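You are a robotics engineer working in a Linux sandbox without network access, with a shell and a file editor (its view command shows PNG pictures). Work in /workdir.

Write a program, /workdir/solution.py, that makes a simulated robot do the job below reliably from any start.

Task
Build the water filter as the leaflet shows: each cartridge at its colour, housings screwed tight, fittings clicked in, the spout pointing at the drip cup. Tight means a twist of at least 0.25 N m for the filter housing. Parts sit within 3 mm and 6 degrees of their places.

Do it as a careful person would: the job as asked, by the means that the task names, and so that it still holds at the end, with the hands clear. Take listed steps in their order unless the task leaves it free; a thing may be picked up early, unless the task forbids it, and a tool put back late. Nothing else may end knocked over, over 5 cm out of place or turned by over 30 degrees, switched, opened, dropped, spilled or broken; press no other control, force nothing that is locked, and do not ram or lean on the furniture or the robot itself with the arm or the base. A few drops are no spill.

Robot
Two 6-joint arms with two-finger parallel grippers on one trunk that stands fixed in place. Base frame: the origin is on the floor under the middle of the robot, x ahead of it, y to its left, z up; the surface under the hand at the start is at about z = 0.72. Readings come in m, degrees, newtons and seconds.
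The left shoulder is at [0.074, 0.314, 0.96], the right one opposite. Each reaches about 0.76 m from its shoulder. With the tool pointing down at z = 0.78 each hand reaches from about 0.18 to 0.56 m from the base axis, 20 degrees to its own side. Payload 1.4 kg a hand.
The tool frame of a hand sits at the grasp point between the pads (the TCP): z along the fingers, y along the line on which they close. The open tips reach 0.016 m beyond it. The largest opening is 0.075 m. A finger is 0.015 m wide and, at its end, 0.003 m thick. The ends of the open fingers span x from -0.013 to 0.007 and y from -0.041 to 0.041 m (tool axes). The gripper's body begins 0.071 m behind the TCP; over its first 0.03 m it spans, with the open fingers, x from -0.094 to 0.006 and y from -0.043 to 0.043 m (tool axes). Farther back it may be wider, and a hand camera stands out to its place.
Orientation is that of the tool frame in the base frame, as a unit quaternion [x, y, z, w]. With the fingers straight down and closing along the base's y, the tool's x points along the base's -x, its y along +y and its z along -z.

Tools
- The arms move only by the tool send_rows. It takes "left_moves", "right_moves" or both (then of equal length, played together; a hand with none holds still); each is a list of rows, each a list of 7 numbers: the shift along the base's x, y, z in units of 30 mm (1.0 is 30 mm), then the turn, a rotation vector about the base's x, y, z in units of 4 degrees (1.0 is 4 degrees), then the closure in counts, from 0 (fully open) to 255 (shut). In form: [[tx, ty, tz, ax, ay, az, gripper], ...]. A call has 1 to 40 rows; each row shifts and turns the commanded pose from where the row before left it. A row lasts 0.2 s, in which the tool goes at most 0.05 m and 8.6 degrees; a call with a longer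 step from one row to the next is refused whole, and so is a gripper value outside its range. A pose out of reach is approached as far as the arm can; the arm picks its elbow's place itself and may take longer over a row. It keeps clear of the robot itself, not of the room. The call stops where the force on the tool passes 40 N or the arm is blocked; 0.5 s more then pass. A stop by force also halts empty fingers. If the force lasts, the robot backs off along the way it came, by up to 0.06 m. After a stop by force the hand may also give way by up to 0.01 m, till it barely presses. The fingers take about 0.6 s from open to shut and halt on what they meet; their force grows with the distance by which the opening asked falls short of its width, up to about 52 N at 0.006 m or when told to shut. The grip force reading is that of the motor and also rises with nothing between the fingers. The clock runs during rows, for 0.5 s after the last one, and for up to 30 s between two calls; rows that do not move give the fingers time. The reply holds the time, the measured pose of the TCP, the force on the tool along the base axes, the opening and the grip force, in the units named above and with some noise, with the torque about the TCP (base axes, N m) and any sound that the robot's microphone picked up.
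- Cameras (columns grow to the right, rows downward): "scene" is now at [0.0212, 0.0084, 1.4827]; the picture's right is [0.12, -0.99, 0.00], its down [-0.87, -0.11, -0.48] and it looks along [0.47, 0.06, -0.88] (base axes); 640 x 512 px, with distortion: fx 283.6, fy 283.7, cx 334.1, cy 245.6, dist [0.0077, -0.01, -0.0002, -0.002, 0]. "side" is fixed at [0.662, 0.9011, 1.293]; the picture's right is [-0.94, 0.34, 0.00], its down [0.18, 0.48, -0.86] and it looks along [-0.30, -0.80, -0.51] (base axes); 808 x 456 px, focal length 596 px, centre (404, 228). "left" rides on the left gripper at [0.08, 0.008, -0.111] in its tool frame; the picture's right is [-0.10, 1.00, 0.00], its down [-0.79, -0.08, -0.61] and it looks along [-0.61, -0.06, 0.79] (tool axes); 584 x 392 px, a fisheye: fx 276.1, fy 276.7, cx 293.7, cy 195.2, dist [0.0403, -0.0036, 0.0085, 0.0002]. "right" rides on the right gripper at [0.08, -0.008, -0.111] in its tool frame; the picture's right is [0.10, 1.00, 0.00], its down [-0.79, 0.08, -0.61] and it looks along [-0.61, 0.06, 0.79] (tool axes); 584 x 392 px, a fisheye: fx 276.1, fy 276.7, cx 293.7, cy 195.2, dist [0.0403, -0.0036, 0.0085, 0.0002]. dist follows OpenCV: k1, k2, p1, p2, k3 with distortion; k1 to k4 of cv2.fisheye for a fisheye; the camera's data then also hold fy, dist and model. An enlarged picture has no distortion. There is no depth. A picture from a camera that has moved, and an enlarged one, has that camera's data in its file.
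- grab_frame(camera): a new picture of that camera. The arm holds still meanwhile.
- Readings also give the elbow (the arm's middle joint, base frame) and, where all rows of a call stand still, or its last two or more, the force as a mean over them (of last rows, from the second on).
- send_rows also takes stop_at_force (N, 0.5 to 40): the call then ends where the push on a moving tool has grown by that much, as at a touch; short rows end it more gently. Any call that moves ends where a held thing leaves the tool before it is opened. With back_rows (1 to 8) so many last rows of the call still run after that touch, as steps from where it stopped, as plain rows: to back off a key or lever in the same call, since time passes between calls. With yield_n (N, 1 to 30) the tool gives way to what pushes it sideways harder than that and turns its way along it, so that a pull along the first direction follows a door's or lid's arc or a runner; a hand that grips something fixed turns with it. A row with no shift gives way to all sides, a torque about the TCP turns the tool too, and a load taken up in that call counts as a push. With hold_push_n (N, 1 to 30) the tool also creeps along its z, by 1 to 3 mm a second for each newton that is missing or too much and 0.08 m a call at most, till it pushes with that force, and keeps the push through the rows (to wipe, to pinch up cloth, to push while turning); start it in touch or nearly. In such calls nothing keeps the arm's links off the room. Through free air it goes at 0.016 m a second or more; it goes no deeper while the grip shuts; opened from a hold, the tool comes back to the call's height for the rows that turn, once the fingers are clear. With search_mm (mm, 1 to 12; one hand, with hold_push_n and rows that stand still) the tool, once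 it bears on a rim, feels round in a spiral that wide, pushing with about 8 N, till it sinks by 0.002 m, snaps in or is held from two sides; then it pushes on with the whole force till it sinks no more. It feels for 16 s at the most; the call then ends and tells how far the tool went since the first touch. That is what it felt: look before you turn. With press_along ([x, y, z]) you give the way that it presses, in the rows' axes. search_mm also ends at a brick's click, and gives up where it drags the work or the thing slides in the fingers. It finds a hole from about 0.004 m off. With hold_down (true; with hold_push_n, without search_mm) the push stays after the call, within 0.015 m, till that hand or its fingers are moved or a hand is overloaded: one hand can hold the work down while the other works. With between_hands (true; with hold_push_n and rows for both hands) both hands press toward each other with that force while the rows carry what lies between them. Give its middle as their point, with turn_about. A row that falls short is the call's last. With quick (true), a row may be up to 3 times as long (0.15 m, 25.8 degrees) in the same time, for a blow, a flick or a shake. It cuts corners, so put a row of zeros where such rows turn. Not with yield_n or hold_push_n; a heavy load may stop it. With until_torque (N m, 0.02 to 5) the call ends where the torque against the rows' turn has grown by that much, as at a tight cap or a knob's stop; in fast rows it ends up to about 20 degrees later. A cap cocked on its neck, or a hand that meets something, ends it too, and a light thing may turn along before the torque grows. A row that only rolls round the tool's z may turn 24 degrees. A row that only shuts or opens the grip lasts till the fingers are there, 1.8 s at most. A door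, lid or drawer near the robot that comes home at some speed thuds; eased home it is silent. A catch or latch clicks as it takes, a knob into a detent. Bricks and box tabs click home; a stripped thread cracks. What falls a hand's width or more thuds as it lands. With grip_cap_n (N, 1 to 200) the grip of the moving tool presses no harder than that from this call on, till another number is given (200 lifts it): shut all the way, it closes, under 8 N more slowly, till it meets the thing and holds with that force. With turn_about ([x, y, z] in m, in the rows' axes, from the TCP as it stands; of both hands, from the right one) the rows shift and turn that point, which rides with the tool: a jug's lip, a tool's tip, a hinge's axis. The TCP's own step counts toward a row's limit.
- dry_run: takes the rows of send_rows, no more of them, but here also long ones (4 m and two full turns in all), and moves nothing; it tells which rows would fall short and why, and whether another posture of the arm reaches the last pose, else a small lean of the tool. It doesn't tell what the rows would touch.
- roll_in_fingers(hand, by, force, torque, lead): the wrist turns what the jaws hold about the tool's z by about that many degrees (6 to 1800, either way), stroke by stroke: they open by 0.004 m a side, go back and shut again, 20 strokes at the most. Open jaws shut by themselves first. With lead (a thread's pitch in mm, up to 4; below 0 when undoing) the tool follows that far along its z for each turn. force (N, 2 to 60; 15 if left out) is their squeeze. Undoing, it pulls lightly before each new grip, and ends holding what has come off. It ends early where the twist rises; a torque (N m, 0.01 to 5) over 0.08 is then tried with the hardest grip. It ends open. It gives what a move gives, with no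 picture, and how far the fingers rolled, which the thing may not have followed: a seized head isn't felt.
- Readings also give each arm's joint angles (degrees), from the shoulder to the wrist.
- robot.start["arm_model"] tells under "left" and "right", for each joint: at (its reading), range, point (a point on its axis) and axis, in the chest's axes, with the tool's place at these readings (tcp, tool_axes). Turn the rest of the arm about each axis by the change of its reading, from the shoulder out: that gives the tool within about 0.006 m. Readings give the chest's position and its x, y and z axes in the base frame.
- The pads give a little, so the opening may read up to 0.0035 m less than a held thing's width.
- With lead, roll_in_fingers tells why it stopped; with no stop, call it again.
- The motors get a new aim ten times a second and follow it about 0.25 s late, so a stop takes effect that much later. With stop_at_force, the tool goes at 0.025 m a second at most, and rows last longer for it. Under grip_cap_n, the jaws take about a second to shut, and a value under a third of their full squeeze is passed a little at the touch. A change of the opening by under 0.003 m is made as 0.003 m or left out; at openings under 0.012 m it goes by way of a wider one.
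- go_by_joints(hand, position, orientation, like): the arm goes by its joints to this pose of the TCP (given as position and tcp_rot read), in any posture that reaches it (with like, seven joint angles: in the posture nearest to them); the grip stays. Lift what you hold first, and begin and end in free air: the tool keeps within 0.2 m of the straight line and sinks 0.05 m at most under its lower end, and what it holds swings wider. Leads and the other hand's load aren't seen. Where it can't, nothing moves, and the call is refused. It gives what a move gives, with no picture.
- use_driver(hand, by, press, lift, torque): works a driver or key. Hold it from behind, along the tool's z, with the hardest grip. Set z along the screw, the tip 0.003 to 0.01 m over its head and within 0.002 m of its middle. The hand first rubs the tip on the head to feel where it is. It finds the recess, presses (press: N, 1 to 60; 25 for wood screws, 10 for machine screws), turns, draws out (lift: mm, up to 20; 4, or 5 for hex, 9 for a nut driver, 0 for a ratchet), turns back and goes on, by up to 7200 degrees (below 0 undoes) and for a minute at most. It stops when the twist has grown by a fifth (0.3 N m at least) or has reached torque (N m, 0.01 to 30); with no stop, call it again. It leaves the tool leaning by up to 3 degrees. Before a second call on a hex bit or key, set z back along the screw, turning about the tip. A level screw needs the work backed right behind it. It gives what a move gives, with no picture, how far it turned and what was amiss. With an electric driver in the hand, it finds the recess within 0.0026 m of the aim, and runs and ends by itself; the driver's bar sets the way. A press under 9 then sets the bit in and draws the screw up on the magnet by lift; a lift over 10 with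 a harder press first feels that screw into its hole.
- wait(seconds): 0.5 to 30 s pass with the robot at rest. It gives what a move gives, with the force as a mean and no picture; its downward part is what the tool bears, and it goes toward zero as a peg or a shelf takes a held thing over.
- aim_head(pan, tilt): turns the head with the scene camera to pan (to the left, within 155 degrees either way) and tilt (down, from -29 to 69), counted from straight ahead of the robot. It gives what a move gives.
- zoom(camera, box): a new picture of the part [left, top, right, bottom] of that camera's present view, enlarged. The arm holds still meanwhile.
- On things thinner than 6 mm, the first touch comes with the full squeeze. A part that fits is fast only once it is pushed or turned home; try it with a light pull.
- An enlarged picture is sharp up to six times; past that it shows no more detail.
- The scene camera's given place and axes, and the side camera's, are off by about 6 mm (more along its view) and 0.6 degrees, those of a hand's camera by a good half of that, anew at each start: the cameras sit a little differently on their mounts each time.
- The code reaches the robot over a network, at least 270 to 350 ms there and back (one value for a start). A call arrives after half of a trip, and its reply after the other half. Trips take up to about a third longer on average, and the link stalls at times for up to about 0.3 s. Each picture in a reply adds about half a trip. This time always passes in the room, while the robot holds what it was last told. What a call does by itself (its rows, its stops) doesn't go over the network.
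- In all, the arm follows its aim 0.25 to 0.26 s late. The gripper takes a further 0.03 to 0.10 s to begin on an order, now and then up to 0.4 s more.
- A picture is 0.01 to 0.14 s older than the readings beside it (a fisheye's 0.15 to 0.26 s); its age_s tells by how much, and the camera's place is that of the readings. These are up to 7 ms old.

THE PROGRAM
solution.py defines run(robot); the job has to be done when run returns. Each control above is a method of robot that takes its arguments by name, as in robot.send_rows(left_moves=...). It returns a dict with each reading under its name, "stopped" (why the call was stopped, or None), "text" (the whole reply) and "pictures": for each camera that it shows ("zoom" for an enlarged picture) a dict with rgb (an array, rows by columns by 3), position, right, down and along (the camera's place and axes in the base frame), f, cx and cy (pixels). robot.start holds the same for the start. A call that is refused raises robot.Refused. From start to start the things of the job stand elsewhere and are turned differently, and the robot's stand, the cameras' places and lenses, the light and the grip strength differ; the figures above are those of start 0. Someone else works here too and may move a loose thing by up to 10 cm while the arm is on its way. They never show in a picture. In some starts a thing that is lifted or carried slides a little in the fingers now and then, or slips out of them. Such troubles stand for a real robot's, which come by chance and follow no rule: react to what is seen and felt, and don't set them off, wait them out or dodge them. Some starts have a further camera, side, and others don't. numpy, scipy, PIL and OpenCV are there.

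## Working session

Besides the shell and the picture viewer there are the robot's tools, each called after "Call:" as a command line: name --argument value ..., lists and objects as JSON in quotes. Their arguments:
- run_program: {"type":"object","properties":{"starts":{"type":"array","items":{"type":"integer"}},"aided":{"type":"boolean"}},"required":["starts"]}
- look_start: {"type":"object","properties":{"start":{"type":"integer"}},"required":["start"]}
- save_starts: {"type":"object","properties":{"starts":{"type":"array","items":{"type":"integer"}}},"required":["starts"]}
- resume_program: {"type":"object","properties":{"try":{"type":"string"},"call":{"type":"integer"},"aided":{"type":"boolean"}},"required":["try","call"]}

Start 0 reads:
time_s: 0.0
left_position: [0.2148, 0.5093, 0.9839]
left_tcp_rot: [-0.001, 1.0, 0.004, -0.007]
left_force: [-0.3, -0.8, -0.7]
left_ft_torque: [0.05, -0.01, -0.02]
left_opening: 0.075
left_finger_force: 0.0
left_joint angles: [-46.0, 3.8, 0.0, 99.9, 76.5, 91.0, -45.8]
left_elbow: [0.0861, 0.3269, 1.2228]
right_position: [0.2739, -0.0158, 0.9494]
right_tcp_rot: [-0.003, 1.0, 0.003, 0.005]
right_force: [-0.8, -0.2, 0.8]
right_ft_torque: [0.04, -0.01, 0.02]
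right_opening: 0.075
right_finger_force: 0.0
right_joint angles: [47.9, 24.4, 0.0, 81.7, 73.2, 90.2, 47.6]
right_elbow: [0.1458, -0.204, 1.1999]
chest position: [-0.0, 0.0, 0.96]
chest axes: [[1.0, 0.0, 0.0], [0.0, 1.0, 0.0], [0.0, 0.0, 1.0]]
head pan, tilt: [7.2, 61.5]
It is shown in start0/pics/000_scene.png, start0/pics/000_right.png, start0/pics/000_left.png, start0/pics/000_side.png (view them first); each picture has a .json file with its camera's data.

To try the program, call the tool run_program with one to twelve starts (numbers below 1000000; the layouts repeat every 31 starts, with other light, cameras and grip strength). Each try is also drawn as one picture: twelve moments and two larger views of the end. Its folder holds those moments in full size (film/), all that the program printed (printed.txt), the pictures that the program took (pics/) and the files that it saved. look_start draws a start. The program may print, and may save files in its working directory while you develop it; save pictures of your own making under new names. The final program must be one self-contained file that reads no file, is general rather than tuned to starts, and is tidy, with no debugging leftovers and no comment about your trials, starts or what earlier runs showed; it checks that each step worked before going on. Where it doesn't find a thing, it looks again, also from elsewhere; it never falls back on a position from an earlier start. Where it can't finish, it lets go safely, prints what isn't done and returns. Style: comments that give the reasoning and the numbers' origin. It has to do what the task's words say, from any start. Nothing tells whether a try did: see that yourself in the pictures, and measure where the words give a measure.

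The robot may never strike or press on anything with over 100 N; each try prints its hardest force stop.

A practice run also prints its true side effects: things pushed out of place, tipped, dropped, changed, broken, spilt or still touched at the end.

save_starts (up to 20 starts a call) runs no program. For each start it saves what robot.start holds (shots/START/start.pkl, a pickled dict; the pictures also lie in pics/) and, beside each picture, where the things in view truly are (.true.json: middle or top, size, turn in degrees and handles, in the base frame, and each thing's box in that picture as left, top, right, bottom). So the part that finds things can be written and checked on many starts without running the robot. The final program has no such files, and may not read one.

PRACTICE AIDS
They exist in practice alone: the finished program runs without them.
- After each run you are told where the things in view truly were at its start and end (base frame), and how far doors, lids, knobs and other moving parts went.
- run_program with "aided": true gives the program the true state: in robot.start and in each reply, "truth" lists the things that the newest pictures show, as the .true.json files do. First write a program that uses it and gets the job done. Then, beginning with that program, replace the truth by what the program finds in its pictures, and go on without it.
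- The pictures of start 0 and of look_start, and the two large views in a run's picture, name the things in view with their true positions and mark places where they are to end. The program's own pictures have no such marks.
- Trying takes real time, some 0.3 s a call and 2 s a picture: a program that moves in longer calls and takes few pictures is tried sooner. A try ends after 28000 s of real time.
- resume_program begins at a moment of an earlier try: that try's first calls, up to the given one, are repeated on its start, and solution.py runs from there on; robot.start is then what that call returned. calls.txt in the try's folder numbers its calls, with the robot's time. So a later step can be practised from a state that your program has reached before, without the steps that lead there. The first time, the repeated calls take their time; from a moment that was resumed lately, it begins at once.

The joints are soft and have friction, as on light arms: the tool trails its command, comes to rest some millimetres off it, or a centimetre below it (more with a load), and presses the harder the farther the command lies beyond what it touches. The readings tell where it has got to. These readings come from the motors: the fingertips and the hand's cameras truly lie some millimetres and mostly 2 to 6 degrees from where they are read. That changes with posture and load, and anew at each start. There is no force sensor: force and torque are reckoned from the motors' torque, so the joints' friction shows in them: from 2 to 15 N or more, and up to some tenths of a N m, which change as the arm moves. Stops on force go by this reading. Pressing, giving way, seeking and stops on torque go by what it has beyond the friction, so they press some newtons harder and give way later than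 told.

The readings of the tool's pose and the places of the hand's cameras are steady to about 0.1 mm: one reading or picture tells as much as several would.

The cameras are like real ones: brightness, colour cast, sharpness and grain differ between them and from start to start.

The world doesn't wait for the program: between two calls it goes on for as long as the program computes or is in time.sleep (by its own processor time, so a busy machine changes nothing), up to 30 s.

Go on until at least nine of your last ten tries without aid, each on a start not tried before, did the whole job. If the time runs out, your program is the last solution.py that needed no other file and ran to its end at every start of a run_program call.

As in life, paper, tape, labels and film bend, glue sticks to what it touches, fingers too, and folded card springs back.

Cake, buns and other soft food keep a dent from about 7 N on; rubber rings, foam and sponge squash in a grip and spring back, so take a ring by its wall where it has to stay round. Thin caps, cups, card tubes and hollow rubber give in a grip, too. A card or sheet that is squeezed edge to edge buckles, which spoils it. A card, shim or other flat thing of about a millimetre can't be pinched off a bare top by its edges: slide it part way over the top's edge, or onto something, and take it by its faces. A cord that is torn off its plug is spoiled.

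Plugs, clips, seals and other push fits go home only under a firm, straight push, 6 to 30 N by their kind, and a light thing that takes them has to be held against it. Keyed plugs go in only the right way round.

```bash
cd /workdir; ls -laR . | head -50; for f in start0/pics/*.json; do echo $f; cat $f; echo; done; nproc; free -g; python3 -c "import cv2, scipy, numpy, sys; print(cv2.__version__, scipy.__version__, numpy.__version__, sys.version)"
```

```text
.:
total 16
drwxr-xr-x  4 agent agent 4096 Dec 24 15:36 .
drwxr-xr-x 22 root  root  4096 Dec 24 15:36 ..
drwxr-xr-x  2 agent agent 4096 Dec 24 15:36 pics
drwxr-xr-x  3 agent agent 4096 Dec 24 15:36 start0

./pics:
total 8
drwxr-xr-x 2 agent agent 4096 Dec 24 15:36 .
drwxr-xr-x 4 agent agent 4096 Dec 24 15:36 ..

./start0:
total 12
drwxr-xr-x 3 agent agent 4096 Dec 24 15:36 .
drwxr-xr-x 4 agent agent 4096 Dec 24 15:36 ..
drwxr-xr-x 2 agent agent 4096 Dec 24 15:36 pics

./start0/pics:
total 1700
drwxr-xr-x 2 agent agent   4096 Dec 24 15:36 .
drwxr-xr-x 3 agent agent   4096 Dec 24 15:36 ..
-rw-r--r-- 1 agent agent    271 Jan  1  1970 000_left.json
-rw-r--r-- 1 agent agent 364157 Jan  1  1970 000_left.png
-rw-r--r-- 1 agent agent    274 Jan  1  1970 000_right.json
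-rw-r--r-- 1 agent agent 381821 Jan  1  1970 000_right.png
-rw-r--r-- 1 agent agent    275 Jan  1  1970 000_scene.json
-rw-r--r-- 1 agent agent 398132 Jan  1  1970 000_scene.png
-rw-r--r-- 1 agent agent    195 Jan  1  1970 000_side.json
-rw-r--r-- 1 agent agent 562757 Jan  1  1970 000_side.png
start0/pics/000_left.json
{"position": [0.1359, 0.516, 1.0969], "right": [0.0956, 0.9954, 0.0081], "down": [0.7959, -0.0813, 0.6], "along": [0.5979, -0.0509, -0.7999], "f": 276.1, "cx": 293.7, "cy": 195.2, "fy": 276.7, "dist": [0.0403, -0.0036, 0.0085, 0.0002], "model": "fisheye", "age_s": 0.182}
start0/pics/000_right.json
{"position": [0.192, -0.0245, 1.0596], "right": [-0.1021, 0.9947, 0.0064], "down": [0.7803, 0.0761, 0.6208], "along": [0.6171, 0.0683, -0.7839], "f": 276.1, "cx": 293.7, "cy": 195.2, "fy": 276.7, "dist": [0.0403, -0.0036, 0.0085, 0.0002], "model": "fisheye", "age_s": 0.211}
start0/pics/000_scene.json
{"position": [0.0212, 0.0084, 1.4827], "right": [0.1246, -0.9922, 0.0], "down": [-0.8718, -0.1094, -0.4776], "along": [0.4738, 0.0595, -0.8786], "f": 283.6, "cx": 334.1, "cy": 245.6, "fy": 283.7, "dist": [0.0077, -0.01, -0.0002, -0.002, 0], "model": "radial", "age_s": 0.113}
start0/pics/000_side.json
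{"position": [0.662, 0.9011, 1.293], "right": [-0.9388, 0.3444, 0.0], "down": [0.1773, 0.4832, -0.8574], "along": [-0.2953, -0.8049, -0.5147], "f": 596.5, "cx": 404.0, "cy": 228.0, "age_s": 0.09}
2
               total        used        free      shared  buff/cache   available
Mem:               3           0           3           0           0           3
Swap:              0           0           0
4.12.0 1.16.1 2.3.5 3.13.15 (main, Aug  5 2026, 12:25:43) [GCC 15.3.0]
```

View /workdir/start0/pics/000_scene.png

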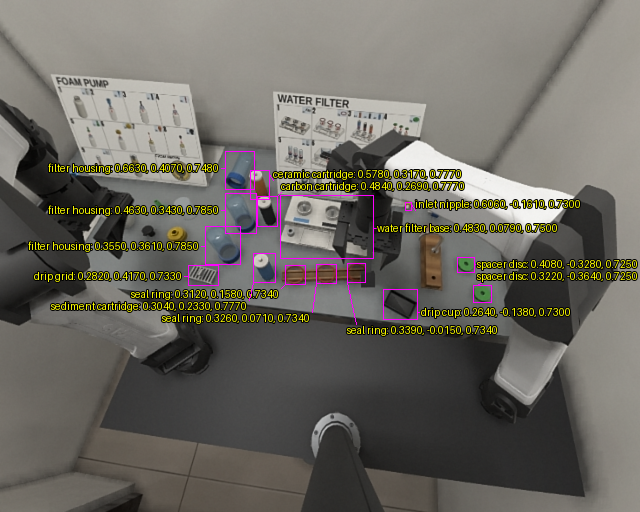

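View /workdir/start0/pics/000_right.png

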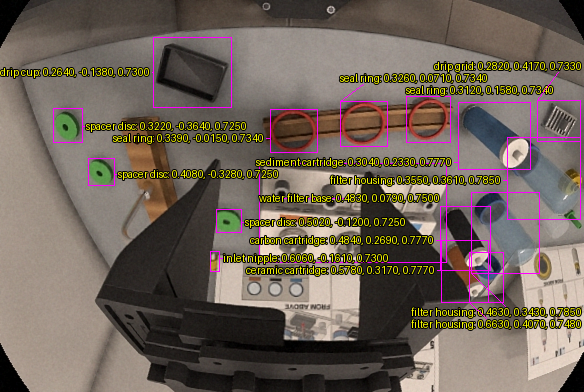

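View /workdir/start0/pics/000_left.png

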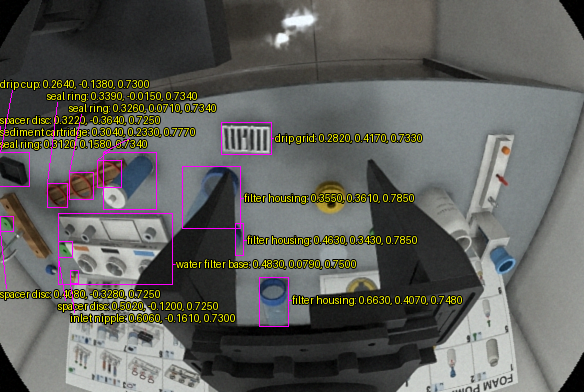

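View /workdir/start0/pics/000_side.png

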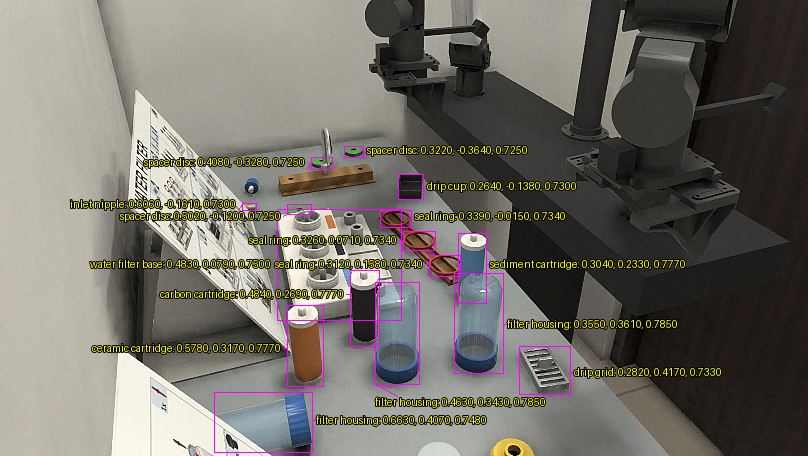

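Call:
save_starts --starts '[0,1,2,3,4,5,6,7,8,9,10,11,12,13,14,15,16,17,18,19]'

```text
shots/0: start.pkl, pics/000_scene.true.json, pics/000_right.true.json, pics/000_left.true.json, pics/000_side.true.json
shots/1: start.pkl, pics/000_scene.true.json, pics/000_right.true.json, pics/000_left.true.json, pics/000_side.true.json
shots/2: start.pkl, pics/000_scene.true.json, pics/000_right.true.json, pics/000_left.true.json, pics/000_side.true.json
shots/3: start.pkl, pics/000_scene.true.json, pics/000_right.true.json, pics/000_left.true.json, pics/000_side.true.json
shots/4: start.pkl, pics/000_scene.true.json, pics/000_right.true.json, pics/000_left.true.json, pics/000_side.true.json
shots/5: start.pkl, pics/000_scene.true.json, pics/000_right.true.json, pics/000_left.true.json, pics/000_side.true.json
shots/6: start.pkl, pics/000_scene.true.json, pics/000_right.true.json, pics/000_left.true.json, pics/000_side.true.json
shots/7: start.pkl, pics/000_scene.true.json, pics/000_right.true.json, pics/000_left.true.json, pics/000_side.true.json
shots/8: start.pkl, pics/000_scene.true.json, pics/000_right.true.json, pics/000_left.true.json, pics/000_side.true.json
shots/9: start.pkl, pics/000_scene.true.json, pics/000_right.true.json, pics/000_left.true.json, pics/000_side.true.json
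shots/10: start.pkl, pics/000_scene.true.json, pics/000_right.true.json, pics/000_left.true.json, pics/000_side.true.json
shots/11: start.pkl, pics/000_scene.true.json, pics/000_right.true.json, pics/000_left.true.json, pics/000_side.true.json
shots/12: start.pkl, pics/000_scene.true.json, pics/000_right.true.json, pics/000_left.true.json, pics/000_side.true.json
shots/13: start.pkl, pics/000_scene.true.json, pics/000_right.true.json, pics/000_left.true.json, pics/000_side.true.json
shots/14: start.pkl, pics/000_scene.true.json, pics/000_right.true.json, pics/000_left.true.json, pics/000_side.true.json
shots/15: start.pkl, pics/000_scene.true.json, pics/000_right.true.json, pics/000_left.true.json, pics/000_side.true.json
shots/16: start.pkl, pics/000_scene.true.json, pics/000_right.true.json, pics/000_left.true.json, pics/000_side.true.json
shots/17: start.pkl, pics/000_scene.true.json, pics/000_right.true.json, pics/000_left.true.json, pics/000_side.true.json
shots/18: start.pkl, pics/000_scene.true.json, pics/000_right.true.json, pics/000_left.true.json, pics/000_side.true.json
shots/19: start.pkl, pics/000_scene.true.json, pics/000_right.true.json, pics/000_left.true.json, pics/000_side.true.json
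```

Call:
look_start --start 1

```text
time_s: 0.0
left_position: [0.305, 0.2522, 1.023]
left_tcp_rot: [0.001, 1.0, 0.002, 0.002]
left_force: [-0.8, 0.3, 0.1]
left_ft_torque: [-0.01, 0.02, -0.01]
left_opening: 0.075
left_finger_force: 0.0
left_joint angles: [9.6, 5.1, 0.0, 89.5, 85.3, 90.3, 9.5]
left_elbow: [0.103, 0.2931, 1.223]
right_position: [0.3043, -0.383, 0.9457]
right_tcp_rot: [-0.002, 1.0, 0.002, -0.008]
right_force: [0.4, 0.1, 0.3]
right_ft_torque: [-0.06, -0.03, 0.06]
right_opening: 0.075
right_finger_force: 0.0
right_joint angles: [-16.0, 7.4, 0.0, 104.7, 68.8, 90.1, -16.2]
right_elbow: [0.112, -0.3151, 1.2218]
chest position: [-0.0001, -0.0, 0.9601]
chest axes: [[1.0, 0.0, 0.0], [0.0, 1.0, 0.0], [0.0, 0.0, 1.0]]
pictures: runs/002_start1/pics/000_scene.png, runs/002_start1/pics/000_right.png, runs/002_start1/pics/000_left.png, runs/002_start1/pics/000_side.png
```

```bash
cd /workdir; python3 -c "
import pickle, json
d=pickle.load(open('shots/0/start.pkl','rb'))
for k,v in d.items():
    if k=='pictures':
        for c,p in v.items(): print(c,{a:(b if a!='rgb' else b.shape) for a,b in p.items()})
    else: print(k,v)
"; cat shots/0/pics/000_side.true.json; ls shots/0/pics
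```

```text
stopped None
text time_s: 0.0
left_position: [0.2148, 0.5093, 0.9839]
left_tcp_rot: [-0.001, 1.0, 0.004, -0.007]
left_force: [-0.3, -0.8, -0.7]
left_ft_torque: [0.05, -0.01, -0.02]
left_opening: 0.075
left_finger_force: 0.0
left_joint angles: [-46.0, 3.8, 0.0, 99.9, 76.5, 91.0, -45.8]
left_elbow: [0.0861, 0.3269, 1.2228]
right_position: [0.2739, -0.0158, 0.9494]
right_tcp_rot: [-0.003, 1.0, 0.003, 0.005]
right_force: [-0.8, -0.2, 0.8]
right_ft_torque: [0.04, -0.01, 0.02]
right_opening: 0.075
right_finger_force: 0.0
right_joint angles: [47.9, 24.4, 0.0, 81.7, 73.2, 90.2, 47.6]
right_elbow: [0.1458, -0.204, 1.1999]
chest position: [-0.0, 0.0, 0.96]
chest axes: [[1.0, 0.0, 0.0], [0.0, 1.0, 0.0], [0.0, 0.0, 1.0]]
head pan, tilt: [7.2, 61.5]
time_s 0.0
left_position [0.2148, 0.5093, 0.9839]
left_tcp_rot [-0.001, 1.0, 0.004, -0.007]
left_force [-0.3, -0.8, -0.7]
left_ft_torque [0.05, -0.01, -0.02]
left_opening 0.075
left_finger_force 0.0
left_joint angles [-46.0, 3.8, 0.0, 99.9, 76.5, 91.0, -45.8]
left_elbow [0.0861, 0.3269, 1.2228]
right_position [0.2739, -0.0158, 0.9494]
right_tcp_rot [-0.003, 1.0, 0.003, 0.005]
right_force [-0.8, -0.2, 0.8]
right_ft_torque [0.04, -0.01, 0.02]
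right_opening 0.075
right_finger_force 0.0
right_joint angles [47.9, 24.4, 0.0, 81.7, 73.2, 90.2, 47.6]
right_elbow [0.1458, -0.204, 1.1999]
chest position [-0.0, 0.0, 0.96]
chest axes [[1.0, 0.0, 0.0], [0.0, 1.0, 0.0], [0.0, 0.0, 1.0]]
head pan, tilt [7.2, 61.5]
scene {'position': array([0.0212, 0.0084, 1.4827]), 'right': array([ 0.1246, -0.9922,  0.    ]), 'down': array([-0.8718, -0.1094, -0.4776]), 'along': array([ 0.4738,  0.0595, -0.8786]), 'f': 283.6, 'cx': 334.1, 'cy': 245.6, 'fy': 283.7, 'dist': array([ 0.0077, -0.01  , -0.0002, -0.002 ,  0.    ]), 'model': 'radial', 'age_s': 0.113, 'rgb': (512, 640, 3)}
right {'position': array([ 0.192 , -0.0245,  1.0596]), 'right': array([-0.1021,  0.9947,  0.0064]), 'down': array([0.7803, 0.0761, 0.6208]), 'along': array([ 0.6171,  0.0683, -0.7839]), 'f': 276.1, 'cx': 293.7, 'cy': 195.2, 'fy': 276.7, 'dist': array([ 0.0403, -0.0036,  0.0085,  0.0002]), 'model': 'fisheye', 'age_s': 0.211, 'rgb': (392, 584, 3)}
left {'position': array([0.1359, 0.516 , 1.0969]), 'right': array([0.0956, 0.9954, 0.0081]), 'down': array([ 0.7959, -0.0813,  0.6   ]), 'along': array([ 0.5979, -0.0509, -0.7999]), 'f': 276.1, 'cx': 293.7, 'cy': 195.2, 'fy': 276.7, 'dist': array([ 0.0403, -0.0036,  0.0085,  0.0002]), 'model': 'fisheye', 'age_s': 0.182, 'rgb': (392, 584, 3)}
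side {'position': array([0.662 , 0.9011, 1.293 ]), 'right': array([-0.9388,  0.3444,  0.    ]), 'down': array([ 0.1773,  0.4832, -0.8574]), 'along': array([-0.2953, -0.8049, -0.5147]), 'f': 596.5, 'cx': 404.0, 'cy': 228.0, 'age_s': 0.09, 'rgb': (456, 808, 3)}
arm_model {'left': {'at': [-45.95, 3.8, 0.0, 99.95, 76.48, 90.96, -45.82], 'range': [[-148.0, 173.0], [-88.0, 118.0], [0.0, 0.0], [2.0, 175.0], [-88.0, 88.0], [2.0, 178.0], [-118.0, 118.0]], 'point': [[0.06, 0.3, -0.0409], [0.0739, 0.3144, 0.0], [0.0739, 0.3144, 0.0], [0.0861, 0.3269, 0.2634], [0.2614, 0.5082, 0.2635], [0.2887, 0.5364, 0.1893], [0.2607, 0.5083, 0.1542]], 'axis': [[0.0, 0.0, -1.0], [-0.7188, 0.6952, 0.0], [0.0, 0.0, 0.0], [-0.7188, 0.6952, 0.0], [-0.7188, 0.6952, 0.0], [0.6952, 0.7188, -0.004], [0.0148, -0.0088, 0.9999]], 'slides': [False, False, False, False, False, False, False], 'tcp': [0.2148, 0.5094, 0.0239], 'tool_axes': [[-0.9999, -0.0024, 0.0148], [-0.0022, 1.0, 0.0088], [-0.0148, 0.0088, -0.9999]]}, 'right': {'at': [47.91, 24.39, 0.0, 81.72, 73.22, 90.18, 47.63], 'range': [[-148.0, 173.0], [-88.0, 118.0], [0.0, 0.0], [2.0, 175.0], [-88.0, 88.0], [2.0, 178.0], [-118.0, 118.0]], 'point': [[0.06, -0.3, -0.0409], [0.0734, -0.2851, 0.0], [0.0734, -0.2851, 0.0], [0.1465, -0.2042, 0.2404], [0.3154, -0.0172, 0.2301], [0.3425, 0.0127, 0.1566], [0.3164, -0.0163, 0.1208]], 'axis': [[0.0, 0.0, 1.0], [-0.7421, 0.6703, 0.0], [0.0, 0.0, 0.0], [-0.7421, 0.6703, 0.0], [-0.7421, 0.6703, 0.0], [-0.6703, -0.742, -0.0118], [0.0102, 0.0066, -0.9999]], 'slides': [False, False, False, False, False, False, False], 'tcp': [0.2737, -0.0157, -0.0106], 'tool_axes': [[-0.9999, -0.0048, -0.0102], [-0.0049, 1.0, 0.0066], [0.0102, 0.0066, -0.9999]]}}
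{"time_s": 0.0, "things": [{"name": "water filter base", "centre": [0.483, 0.079, 0.75], "size": [0.28, 0.16, 0.06], "yaw": -94.0, "tilt": 0, "foot_top_z": [0.72, 0.78], "box": [277, 209, 401, 320]}, {"name": "seal ring", "centre": [0.312, 0.158, 0.734], "size": [0.057, 0.057, 0.004], "yaw": -81.0, "tilt": 0, "foot_top_z": [0.732, 0.736], "box": [429, 255, 460, 276]}, {"name": "sediment cartridge", "centre": [0.304, 0.233, 0.777], "size": [0.037, 0.037, 0.115], "yaw": 176.0, "tilt": 0, "foot_top_z": [0.72, 0.835], "box": [458, 233, 486, 303]}, {"name": "spacer disc", "centre": [0.322, -0.364, 0.725], "size": [0.046, 0.046, 0.01], "yaw": -51.0, "tilt": 0, "foot_top_z": [0.72, 0.73], "box": [344, 146, 363, 157]}, {"name": "seal ring", "centre": [0.326, 0.071, 0.734], "size": [0.057, 0.057, 0.004], "yaw": -81.0, "tilt": 0, "foot_top_z": [0.732, 0.736], "box": [403, 231, 435, 250]}, {"name": "carbon cartridge", "centre": [0.484, 0.269, 0.777], "size": [0.037, 0.037, 0.115], "yaw": -87.0, "tilt": 0, "foot_top_z": [0.72, 0.835], "box": [350, 270, 379, 346]}, {"name": "spacer disc", "centre": [0.408, -0.328, 0.725], "size": [0.046, 0.046, 0.01], "yaw": 30.0, "tilt": 0, "foot_top_z": [0.72, 0.73], "box": [311, 157, 332, 169]}, {"name": "seal ring", "centre": [0.339, -0.015, 0.734], "size": [0.057, 0.057, 0.004], "yaw": -81.0, "tilt": 0, "foot_top_z": [0.732, 0.736], "box": [380, 210, 411, 227]}, {"name": "ceramic cartridge", "centre": [0.578, 0.317, 0.777], "size": [0.037, 0.037, 0.115], "yaw": 89.0, "tilt": 0, "foot_top_z": [0.72, 0.835], "box": [287, 305, 323, 386]}, {"name": "spacer disc", "centre": [0.502, -0.12, 0.725], "size": [0.046, 0.046, 0.01], "yaw": 43.0, "tilt": 0, "foot_top_z": [0.72, 0.73], "box": [287, 204, 311, 214]}, {"name": "drip cup", "centre": [0.264, -0.138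, 0.73], "size": [0.078, 0.049, 0.02], "yaw": -113.0, "tilt": 0, "foot_top_z": [0.72, 0.74], "box": [398, 174, 423, 199]}, {"name": "drip grid", "centre": [0.282, 0.417, 0.733], "size": [0.07, 0.041, 0.026], "yaw": 81.0, "tilt": 0, "foot_top_z": [0.72, 0.746], "box": [519, 346, 570, 394]}, {"name": "filter housing", "centre": [0.355, 0.361, 0.785], "size": [0.058, 0.058, 0.13], "yaw": -84.0, "tilt": 0, "foot_top_z": [0.72, 0.85], "box": [454, 273, 503, 373]}, {"name": "filter housing", "centre": [0.463, 0.343, 0.785], "size": [0.058, 0.058, 0.13], "yaw": -71.0, "tilt": 0, "foot_top_z": [0.72, 0.85], "box": [375, 282, 419, 384]}, {"name": "filter housing", "centre": [0.663, 0.407, 0.748], "size": [0.058, 0.058, 0.13], "yaw": -4.0, "tilt": 91, "foot_top_z": [0.718, 0.778], "box": [214, 392, 312, 452]}, {"name": "inlet nipple", "centre": [0.606, -0.161, 0.73], "size": [0.02, 0.02, 0.052], "yaw": 82.0, "tilt": 90, "foot_top_z": [0.719, 0.741], "box": [242, 203, 256, 210]}]}000_left.json
000_left.png
000_left.true.json
000_right.json
000_right.png
000_right.true.json
000_scene.json
000_scene.png
000_scene.true.json
000_side.json
000_side.png
000_side.true.json
```

Call:
save_starts --starts '[20,21,22,23,24,25,26,27,28,29,30]'

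```text
shots/20: start.pkl, pics/000_scene.true.json, pics/000_right.true.json, pics/000_left.true.json, pics/000_side.true.json
shots/21: start.pkl, pics/000_scene.true.json, pics/000_right.true.json, pics/000_left.true.json, pics/000_side.true.json
shots/22: start.pkl, pics/000_scene.true.json, pics/000_right.true.json, pics/000_left.true.json, pics/000_side.true.json
shots/23: start.pkl, pics/000_scene.true.json, pics/000_right.true.json, pics/000_left.true.json, pics/000_side.true.json
shots/24: start.pkl, pics/000_scene.true.json, pics/000_right.true.json, pics/000_left.true.json, pics/000_side.true.json
shots/25: start.pkl, pics/000_scene.true.json, pics/000_right.true.json, pics/000_left.true.json, pics/000_side.true.json
shots/26: start.pkl, pics/000_scene.true.json, pics/000_right.true.json, pics/000_left.true.json, pics/000_side.true.json
shots/27: start.pkl, pics/000_scene.true.json, pics/000_right.true.json, pics/000_left.true.json, pics/000_side.true.json
shots/28: start.pkl, pics/000_scene.true.json, pics/000_right.true.json, pics/000_left.true.json, pics/000_side.true.json
shots/29: start.pkl, pics/000_scene.true.json, pics/000_right.true.json, pics/000_left.true.json, pics/000_side.true.json
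shots/30: start.pkl, pics/000_scene.true.json, pics/000_right.true.json, pics/000_left.true.json, pics/000_side.true.json
```

View /workdir/runs/002_start1/pics/000_scene.png

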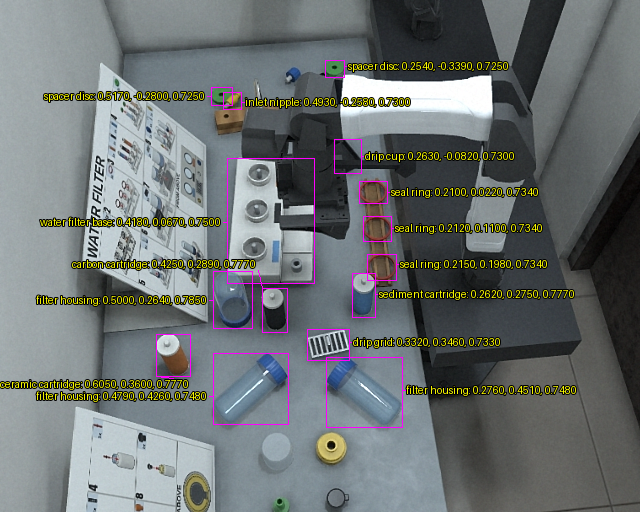

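```bash
cd /workdir; python3 -c "
import pickle, json, numpy as np
np.set_printoptions(precision=2,suppress=True)
for s in range(31):
    d=pickle.load(open(f'shots/{s}/start.pkl','rb'))
    p=d['pictures']
    print(s,list(p), 'head' ,d.get('head pan, tilt'), p['scene']['position'],p['scene']['along'],p['scene']['f'],p['scene']['rgb'].shape, p['scene'].get('model'),'| L',p['left']['f'],p['left']['rgb'].shape,p['left'].get('model'), d['left_position'],d['right_position'], d['chest position'])
    if 'side' in p: print('      side',p['side']['position'],p['side']['along'],p['side']['f'],p['side']['rgb'].shape)
"
python3 -c "
import cv2,numpy as np
for k in range(0,31,9):
    ims=[]
    for s in range(k,k+9):
        im=cv2.imread(f'shots/{s}/pics/000_scene.png') if s<31 else np.zeros((512,640,3),np.uint8)
        im=cv2.resize(im,(640,512)); cv2.putText(im,str(s),(5,30),0,1,(0,255,255),2); ims.append(im)
    cv2.imwrite(f'pics/sheet{k}.png',np.vstack([np.hstack(ims[i:i+3]) for i in (0,3,6)]))
"
```

```text
0 ['scene', 'right', 'left', 'side'] head [7.2, 61.5] [0.02 0.01 1.48] [ 0.47  0.06 -0.88] 283.6 (512, 640, 3) radial | L 276.1 (392, 584, 3) fisheye [0.2148, 0.5093, 0.9839] [0.2739, -0.0158, 0.9494] [-0.0, 0.0, 0.96]
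      side [0.66 0.9  1.29] [-0.3  -0.8  -0.51] 596.5 (456, 808, 3)
1 ['scene', 'right', 'left', 'side'] head None [0.36 0.85 1.94] [-0.05 -0.51 -0.86] 711.9 (512, 640, 3) radial | L 276.1 (392, 584, 3) fisheye [0.305, 0.2522, 1.023] [0.3043, -0.383, 0.9457] [-0.0001, -0.0, 0.9601]
      side [ 0.07 -0.13  1.81] [ 0.2   0.26 -0.94] 402.1 (456, 808, 3)
2 ['scene', 'right', 'left', 'side'] head None [0.51 0.78 1.43] [-0.24 -0.68 -0.69] 575.8 (512, 640, 3) radial | L 276.1 (392, 584, 3) fisheye [0.3269, 0.2246, 1.0112] [0.2858, -0.4289, 0.948] [-0.0, 0.0001, 0.9599]
      side [ 0.1  -0.27  1.77] [ 0.21  0.32 -0.92] 457.4 (456, 808, 3)
3 ['scene', 'right', 'left', 'side'] head None [0.57 0.78 1.95] [-0.22 -0.43 -0.87] 711.9 (512, 640, 3) radial | L 276.1 (392, 584, 3) fisheye [0.3168, 0.2296, 0.9496] [0.2717, -0.037, 0.984] [0.0001, 0.0001, 0.96]
      side [-0.04  0.91  1.12] [ 0.44 -0.83 -0.34] 626.4 (456, 808, 3)
4 ['scene', 'right', 'left', 'side'] head None [-0.13  0.55  1.57] [ 0.48 -0.44 -0.76] 646.6 (512, 640, 3) radial | L 276.1 (392, 584, 3) fisheye [0.3226, 0.2324, 0.9487] [0.3243, -0.0782, 0.9495] [0.0, -0.0001, 0.96]
      side [-0.06 -0.38  2.13] [ 0.32  0.26 -0.91] 626.4 (456, 808, 3)
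5 ['scene', 'right', 'left', 'side'] head None [0.66 0.62 1.57] [-0.32 -0.44 -0.84] 579.1 (512, 640, 3) radial | L 276.1 (392, 584, 3) fisheye [0.326, 0.2274, 0.9852] [0.3189, -0.1047, 0.9488] [-0.0001, 0.0, 0.96]
      side [-0.08  0.76  1.27] [ 0.53 -0.71 -0.46] 622.7 (456, 808, 3)
6 ['scene', 'right', 'left', 'side'] head [12.3, 62.1] [0.02 0.01 1.48] [ 0.46  0.1  -0.88] 336.8 (512, 640, 3) radial | L 276.1 (392, 584, 3) fisheye [0.3394, 0.2641, 0.9492] [0.271, -0.0478, 0.9971] [0.0, 0.0, 0.96]
      side [-0.08  0.89  1.29] [ 0.4  -0.77 -0.49] 578.9 (456, 808, 3)
7 ['scene', 'right', 'left', 'side'] head [2.5, 64.6] [0.02 0.   1.48] [ 0.43  0.02 -0.9 ] 283.2 (512, 640, 3) radial | L 276.1 (392, 584, 3) fisheye [0.2109, 0.5137, 0.988] [0.2695, -0.0566, 0.9832] [-0.0, -0.0001, 0.9601]
      side [0.36 0.22 1.86] [-0.05 -0.16 -0.99] 386.8 (456, 808, 3)
8 ['scene', 'right', 'left', 'side'] head None [0.52 0.77 1.51] [-0.26 -0.56 -0.78] 568.5 (512, 640, 3) radial | L 276.1 (392, 584, 3) fisheye [0.2978, 0.2583, 1.0196] [0.2676, -0.0503, 0.9493] [0.0002, 0.0001, 0.9602]
      side [ 0.09 -0.19  1.8 ] [ 0.29  0.26 -0.92] 622.1 (456, 808, 3)
9 ['scene', 'right', 'left', 'side'] head [-5.9, 62.0] [ 0.02 -0.01  1.48] [ 0.47 -0.05 -0.88] 266.4 (512, 640, 3) radial | L 276.1 (392, 584, 3) fisheye [0.353, 0.182, 0.9504] [0.3154, -0.108, 0.951] [-0.0001, -0.0, 0.9601]
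      side [ 0.35 -0.38  2.17] [ 0.01  0.22 -0.98] 556.0 (456, 808, 3)
10 ['scene', 'right', 'left', 'side'] head None [0.12 0.83 1.37] [ 0.26 -0.77 -0.58] 564.1 (512, 640, 3) radial | L 276.1 (392, 584, 3) fisheye [0.3038, 0.1381, 1.0121] [0.3058, -0.1339, 0.9914] [-0.0, 0.0001, 0.9601]
      side [0.62 0.28 1.78] [-0.16 -0.19 -0.97] 466.7 (456, 808, 3)
11 ['scene', 'right', 'left', 'side'] head None [0.14 0.75 1.51] [ 0.31 -0.58 -0.76] 700.6 (512, 640, 3) radial | L 276.1 (392, 584, 3) fisheye [0.3317, 0.2183, 0.9486] [0.2858, -0.4289, 0.9911] [0.0001, 0.0001, 0.9602]
      side [ 0.12 -0.22  1.83] [ 0.31  0.26 -0.92] 600.9 (456, 808, 3)
12 ['scene', 'right', 'left', 'side'] head [6.0, 62.1] [0.02 0.01 1.48] [ 0.47  0.05 -0.88] 310.7 (512, 640, 3) radial | L 276.1 (392, 584, 3) fisheye [0.3625, 0.1624, 0.9501] [0.266, -0.068, 0.9857] [0.0002, -0.0001, 0.9598]
      side [0.66 0.36 2.13] [-0.21 -0.19 -0.96] 626.4 (456, 808, 3)
13 ['scene', 'right', 'left', 'side'] head [-4.5, 63.7] [ 0.02 -0.01  1.48] [ 0.44 -0.03 -0.9 ] 284.1 (512, 640, 3) radial | L 276.1 (392, 584, 3) fisheye [0.357, 0.1759, 0.9492] [0.3582, -0.1648, 0.9491] [-0.0, -0.0001, 0.9601]
      side [ 0.63 -0.35  2.18] [-0.18  0.25 -0.95] 537.7 (456, 808, 3)
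14 ['scene', 'right', 'left', 'side'] head None [0.61 0.82 1.42] [-0.34 -0.66 -0.67] 650.8 (512, 640, 3) radial | L 276.1 (392, 584, 3) fisheye [0.3239, 0.2238, 1.0047] [0.2649, -0.0617, 1.0048] [0.0, -0.0001, 0.9599]
      side [-0.04  0.87  1.18] [ 0.47 -0.79 -0.39] 626.4 (456, 808, 3)
15 ['scene', 'right', 'left', 'side'] head None [0.16 0.75 1.53] [ 0.31 -0.55 -0.77] 699.1 (512, 640, 3) radial | L 276.1 (392, 584, 3) fisheye [0.3068, 0.2529, 0.991] [0.3266, -0.0698, 0.9496] [-0.0, -0.0, 0.96]
      side [-0.02 -0.25  2.12] [ 0.31  0.2  -0.93] 626.4 (456, 808, 3)
16 ['scene', 'right', 'left', 'side'] head None [0.65 0.58 1.65] [-0.28 -0.36 -0.89] 578.6 (512, 640, 3) radial | L 276.1 (392, 584, 3) fisheye [0.3203, 0.2344, 0.9923] [0.2716, -0.0466, 0.988] [0.0001, 0.0, 0.9601]
      side [-0.08 -0.05  2.13] [ 0.39  0.15 -0.91] 626.4 (456, 808, 3)
17 ['scene', 'right', 'left', 'side'] head [11.9, 68.8] [0.01 0.01 1.47] [ 0.35  0.07 -0.93] 271.3 (512, 640, 3) radial | L 276.1 (392, 584, 3) fisheye [0.3546, 0.176, 0.9494] [0.3646, -0.1506, 0.9493] [-0.0002, -0.0002, 0.9601]
      side [ 0.62 -0.1   1.86] [-0.18  0.15 -0.97] 555.1 (456, 808, 3)
18 ['scene', 'right', 'left', 'side'] head None [0.11 0.8  1.42] [ 0.25 -0.74 -0.63] 671.0 (512, 640, 3) radial | L 276.1 (392, 584, 3) fisheye [0.2965, 0.1534, 1.0189] [0.2845, -0.4265, 0.9728] [-0.0001, -0.0, 0.9599]
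      side [0.51 0.18 2.19] [-0.07 -0.07 -1.  ] 626.4 (456, 808, 3)
19 ['scene', 'right', 'left', 'side'] head [5.0, 63.1] [0.02 0.01 1.48] [ 0.45  0.04 -0.89] 302.5 (512, 640, 3) radial | L 276.1 (392, 584, 3) fisheye [0.3884, 0.2424, 0.9491] [0.2709, -0.0489, 0.9488] [-0.0001, -0.0003, 0.9601]
      side [-0.02  0.91  1.13] [ 0.46 -0.84 -0.29] 626.4 (456, 808, 3)
20 ['scene', 'right', 'left', 'side'] head None [0.28 0.82 1.95] [ 0.11 -0.51 -0.86] 711.9 (512, 640, 3) radial | L 276.1 (392, 584, 3) fisheye [0.3377, 0.3069, 0.9487] [0.2694, -0.0542, 1.0041] [0.0001, 0.0, 0.9599]
      side [-0.14  0.85  1.04] [ 0.63 -0.75 -0.22] 626.4 (456, 808, 3)
21 ['scene', 'right', 'left', 'side'] head None [0.68 0.6  1.55] [-0.27 -0.5  -0.82] 601.3 (512, 640, 3) radial | L 276.1 (392, 584, 3) fisheye [0.2816, 0.1792, 1.0071] [0.3109, -0.1166, 0.9487] [0.0, 0.0, 0.96]
      side [-0.    0.83  1.14] [ 0.45 -0.82 -0.35] 626.4 (456, 808, 3)
22 ['scene', 'right', 'left', 'side'] head [5.4, 62.4] [0.02 0.01 1.48] [ 0.46  0.04 -0.89] 289.7 (512, 640, 3) radial | L 276.1 (392, 584, 3) fisheye [0.3452, 0.1969, 0.9741] [0.3255, -0.0714, 0.9494] [0.0001, 0.0001, 0.9601]
      side [0.54 0.87 1.2 ] [-0.23 -0.86 -0.45] 535.6 (456, 808, 3)
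23 ['scene', 'right', 'left', 'side'] head [-0.5, 64.6] [ 0.02 -0.    1.48] [ 0.43 -0.   -0.9 ] 271.5 (512, 640, 3) radial | L 276.1 (392, 584, 3) fisheye [0.3331, 0.2152, 0.98] [0.268, -0.0585, 0.9825] [0.0, -0.0001, 0.9601]
      side [ 0.57 -0.06  1.81] [-0.15  0.11 -0.98] 489.2 (456, 808, 3)
24 ['scene', 'right', 'left', 'side'] head None [0.15 0.74 1.48] [ 0.24 -0.68 -0.69] 625.2 (512, 640, 3) radial | L 276.1 (392, 584, 3) fisheye [0.3038, 0.1422, 0.9836] [0.3121, -0.123, 1.0003] [-0.0, -0.0, 0.9601]
      side [ 0.5  -0.13  2.19] [-0.04  0.14 -0.99] 545.9 (456, 808, 3)
25 ['scene', 'right', 'left', 'side'] head None [0.6  0.65 1.59] [-0.26 -0.48 -0.84] 545.9 (512, 640, 3) radial | L 276.1 (392, 584, 3) fisheye [0.2768, 0.1885, 1.0209] [0.2525, -0.1008, 1.0122] [-0.0001, -0.0001, 0.96]
      side [-0.04  0.85  1.11] [ 0.51 -0.81 -0.27] 626.4 (456, 808, 3)
26 ['scene', 'right', 'left', 'side'] head None [0.68 0.76 1.43] [-0.34 -0.63 -0.7 ] 563.1 (512, 640, 3) radial | L 276.1 (392, 584, 3) fisheye [0.3189, 0.2371, 0.9485] [0.3169, -0.1055, 0.95] [0.0, -0.0001, 0.96]
      side [-0.11 -0.27  2.12] [ 0.38  0.18 -0.91] 626.4 (456, 808, 3)
27 ['scene', 'right', 'left', 'side'] head [14.7, 64.8] [0.02 0.02 1.48] [ 0.41  0.11 -0.9 ] 320.7 (512, 640, 3) radial | L 276.1 (392, 584, 3) fisheye [0.3305, 0.2182, 0.9484] [0.2704, -0.0302, 0.9498] [0.0001, 0.0, 0.9601]
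      side [ 0.5  -0.04  2.23] [-0.09  0.13 -0.99] 516.3 (456, 808, 3)
28 ['scene', 'right', 'left', 'side'] head None [0.65 0.64 1.54] [-0.33 -0.51 -0.79] 602.9 (512, 640, 3) radial | L 276.1 (392, 584, 3) fisheye [0.3549, 0.1755, 0.9496] [0.3229, -0.084, 0.9495] [-0.0, 0.0, 0.96]
      side [ 0.16 -0.26  1.78] [ 0.22  0.21 -0.95] 481.9 (456, 808, 3)
29 ['scene', 'right', 'left', 'side'] head None [0.57 0.75 1.96] [-0.1  -0.49 -0.87] 711.9 (512, 640, 3) radial | L 276.1 (392, 584, 3) fisheye [0.3339, 0.2169, 0.9486] [0.266, -0.0666, 1.0023] [-0.0003, -0.0002, 0.9598]
      side [0.05 0.87 1.21] [ 0.35 -0.82 -0.44] 626.4 (456, 808, 3)
30 ['scene', 'right', 'left', 'side'] head [6.1, 62.3] [0.02 0.01 1.48] [ 0.46  0.05 -0.89] 295.9 (512, 640, 3) radial | L 276.1 (392, 584, 3) fisheye [0.3021, 0.2589, 0.9481] [0.2708, -0.0345, 0.9874] [-0.0001, 0.0001, 0.96]
      side [-0.04  0.85  1.26] [ 0.43 -0.77 -0.47] 589.1 (456, 808, 3)
```

View /workdir/pics/sheet0.png

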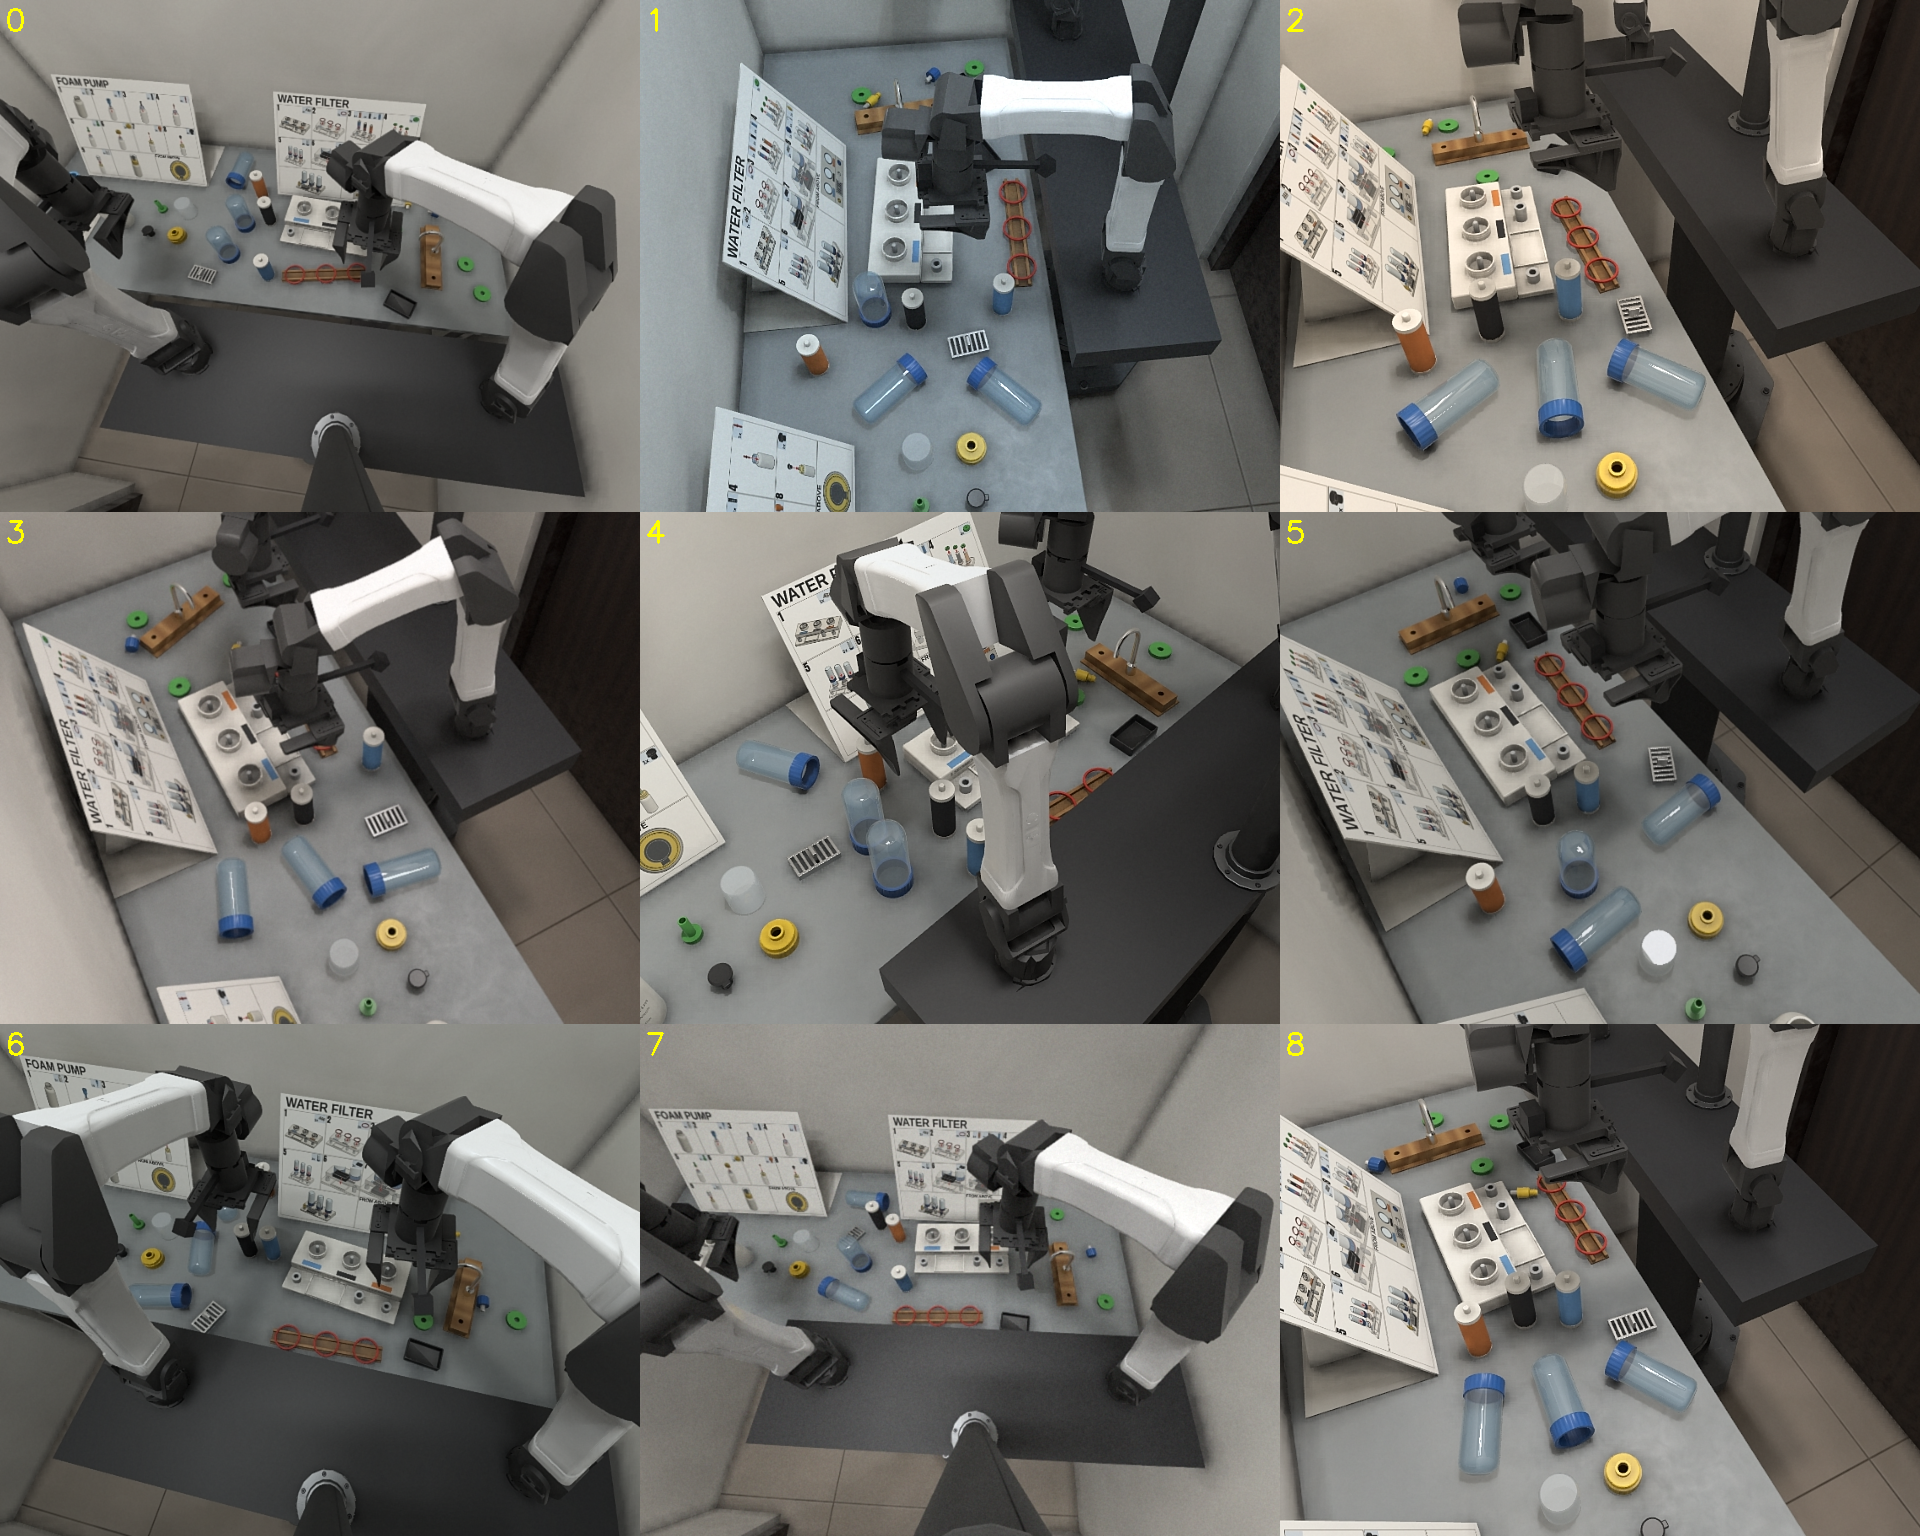

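```bash
cd /workdir; cat > solution.py <<'E'
import numpy as np
def run(robot):
    r=robot.send_rows(right_moves=[[0,-1,0.2,0,0,0,0]]*14)
    print(r['text']); print(r.keys(), list(r['pictures']))
    r=robot.grab_frame(camera='scene')
    print(r['text']); print(r.keys())
    for b in ([270,85,430,213],[270,100,377,160],[330,100,437,160],[270,140,377,210],[330,140,437,210],[275,180,382,266]):
        r=robot.zoom(camera='scene',box=b)
        print(r['text'],{k:(v if k!='rgb' else v.shape) for k,v in r['pictures']['zoom'].items()})
    print(r.get('truth'))
    print([a for a in dir(robot)])
E
```

```text
(no output)
```

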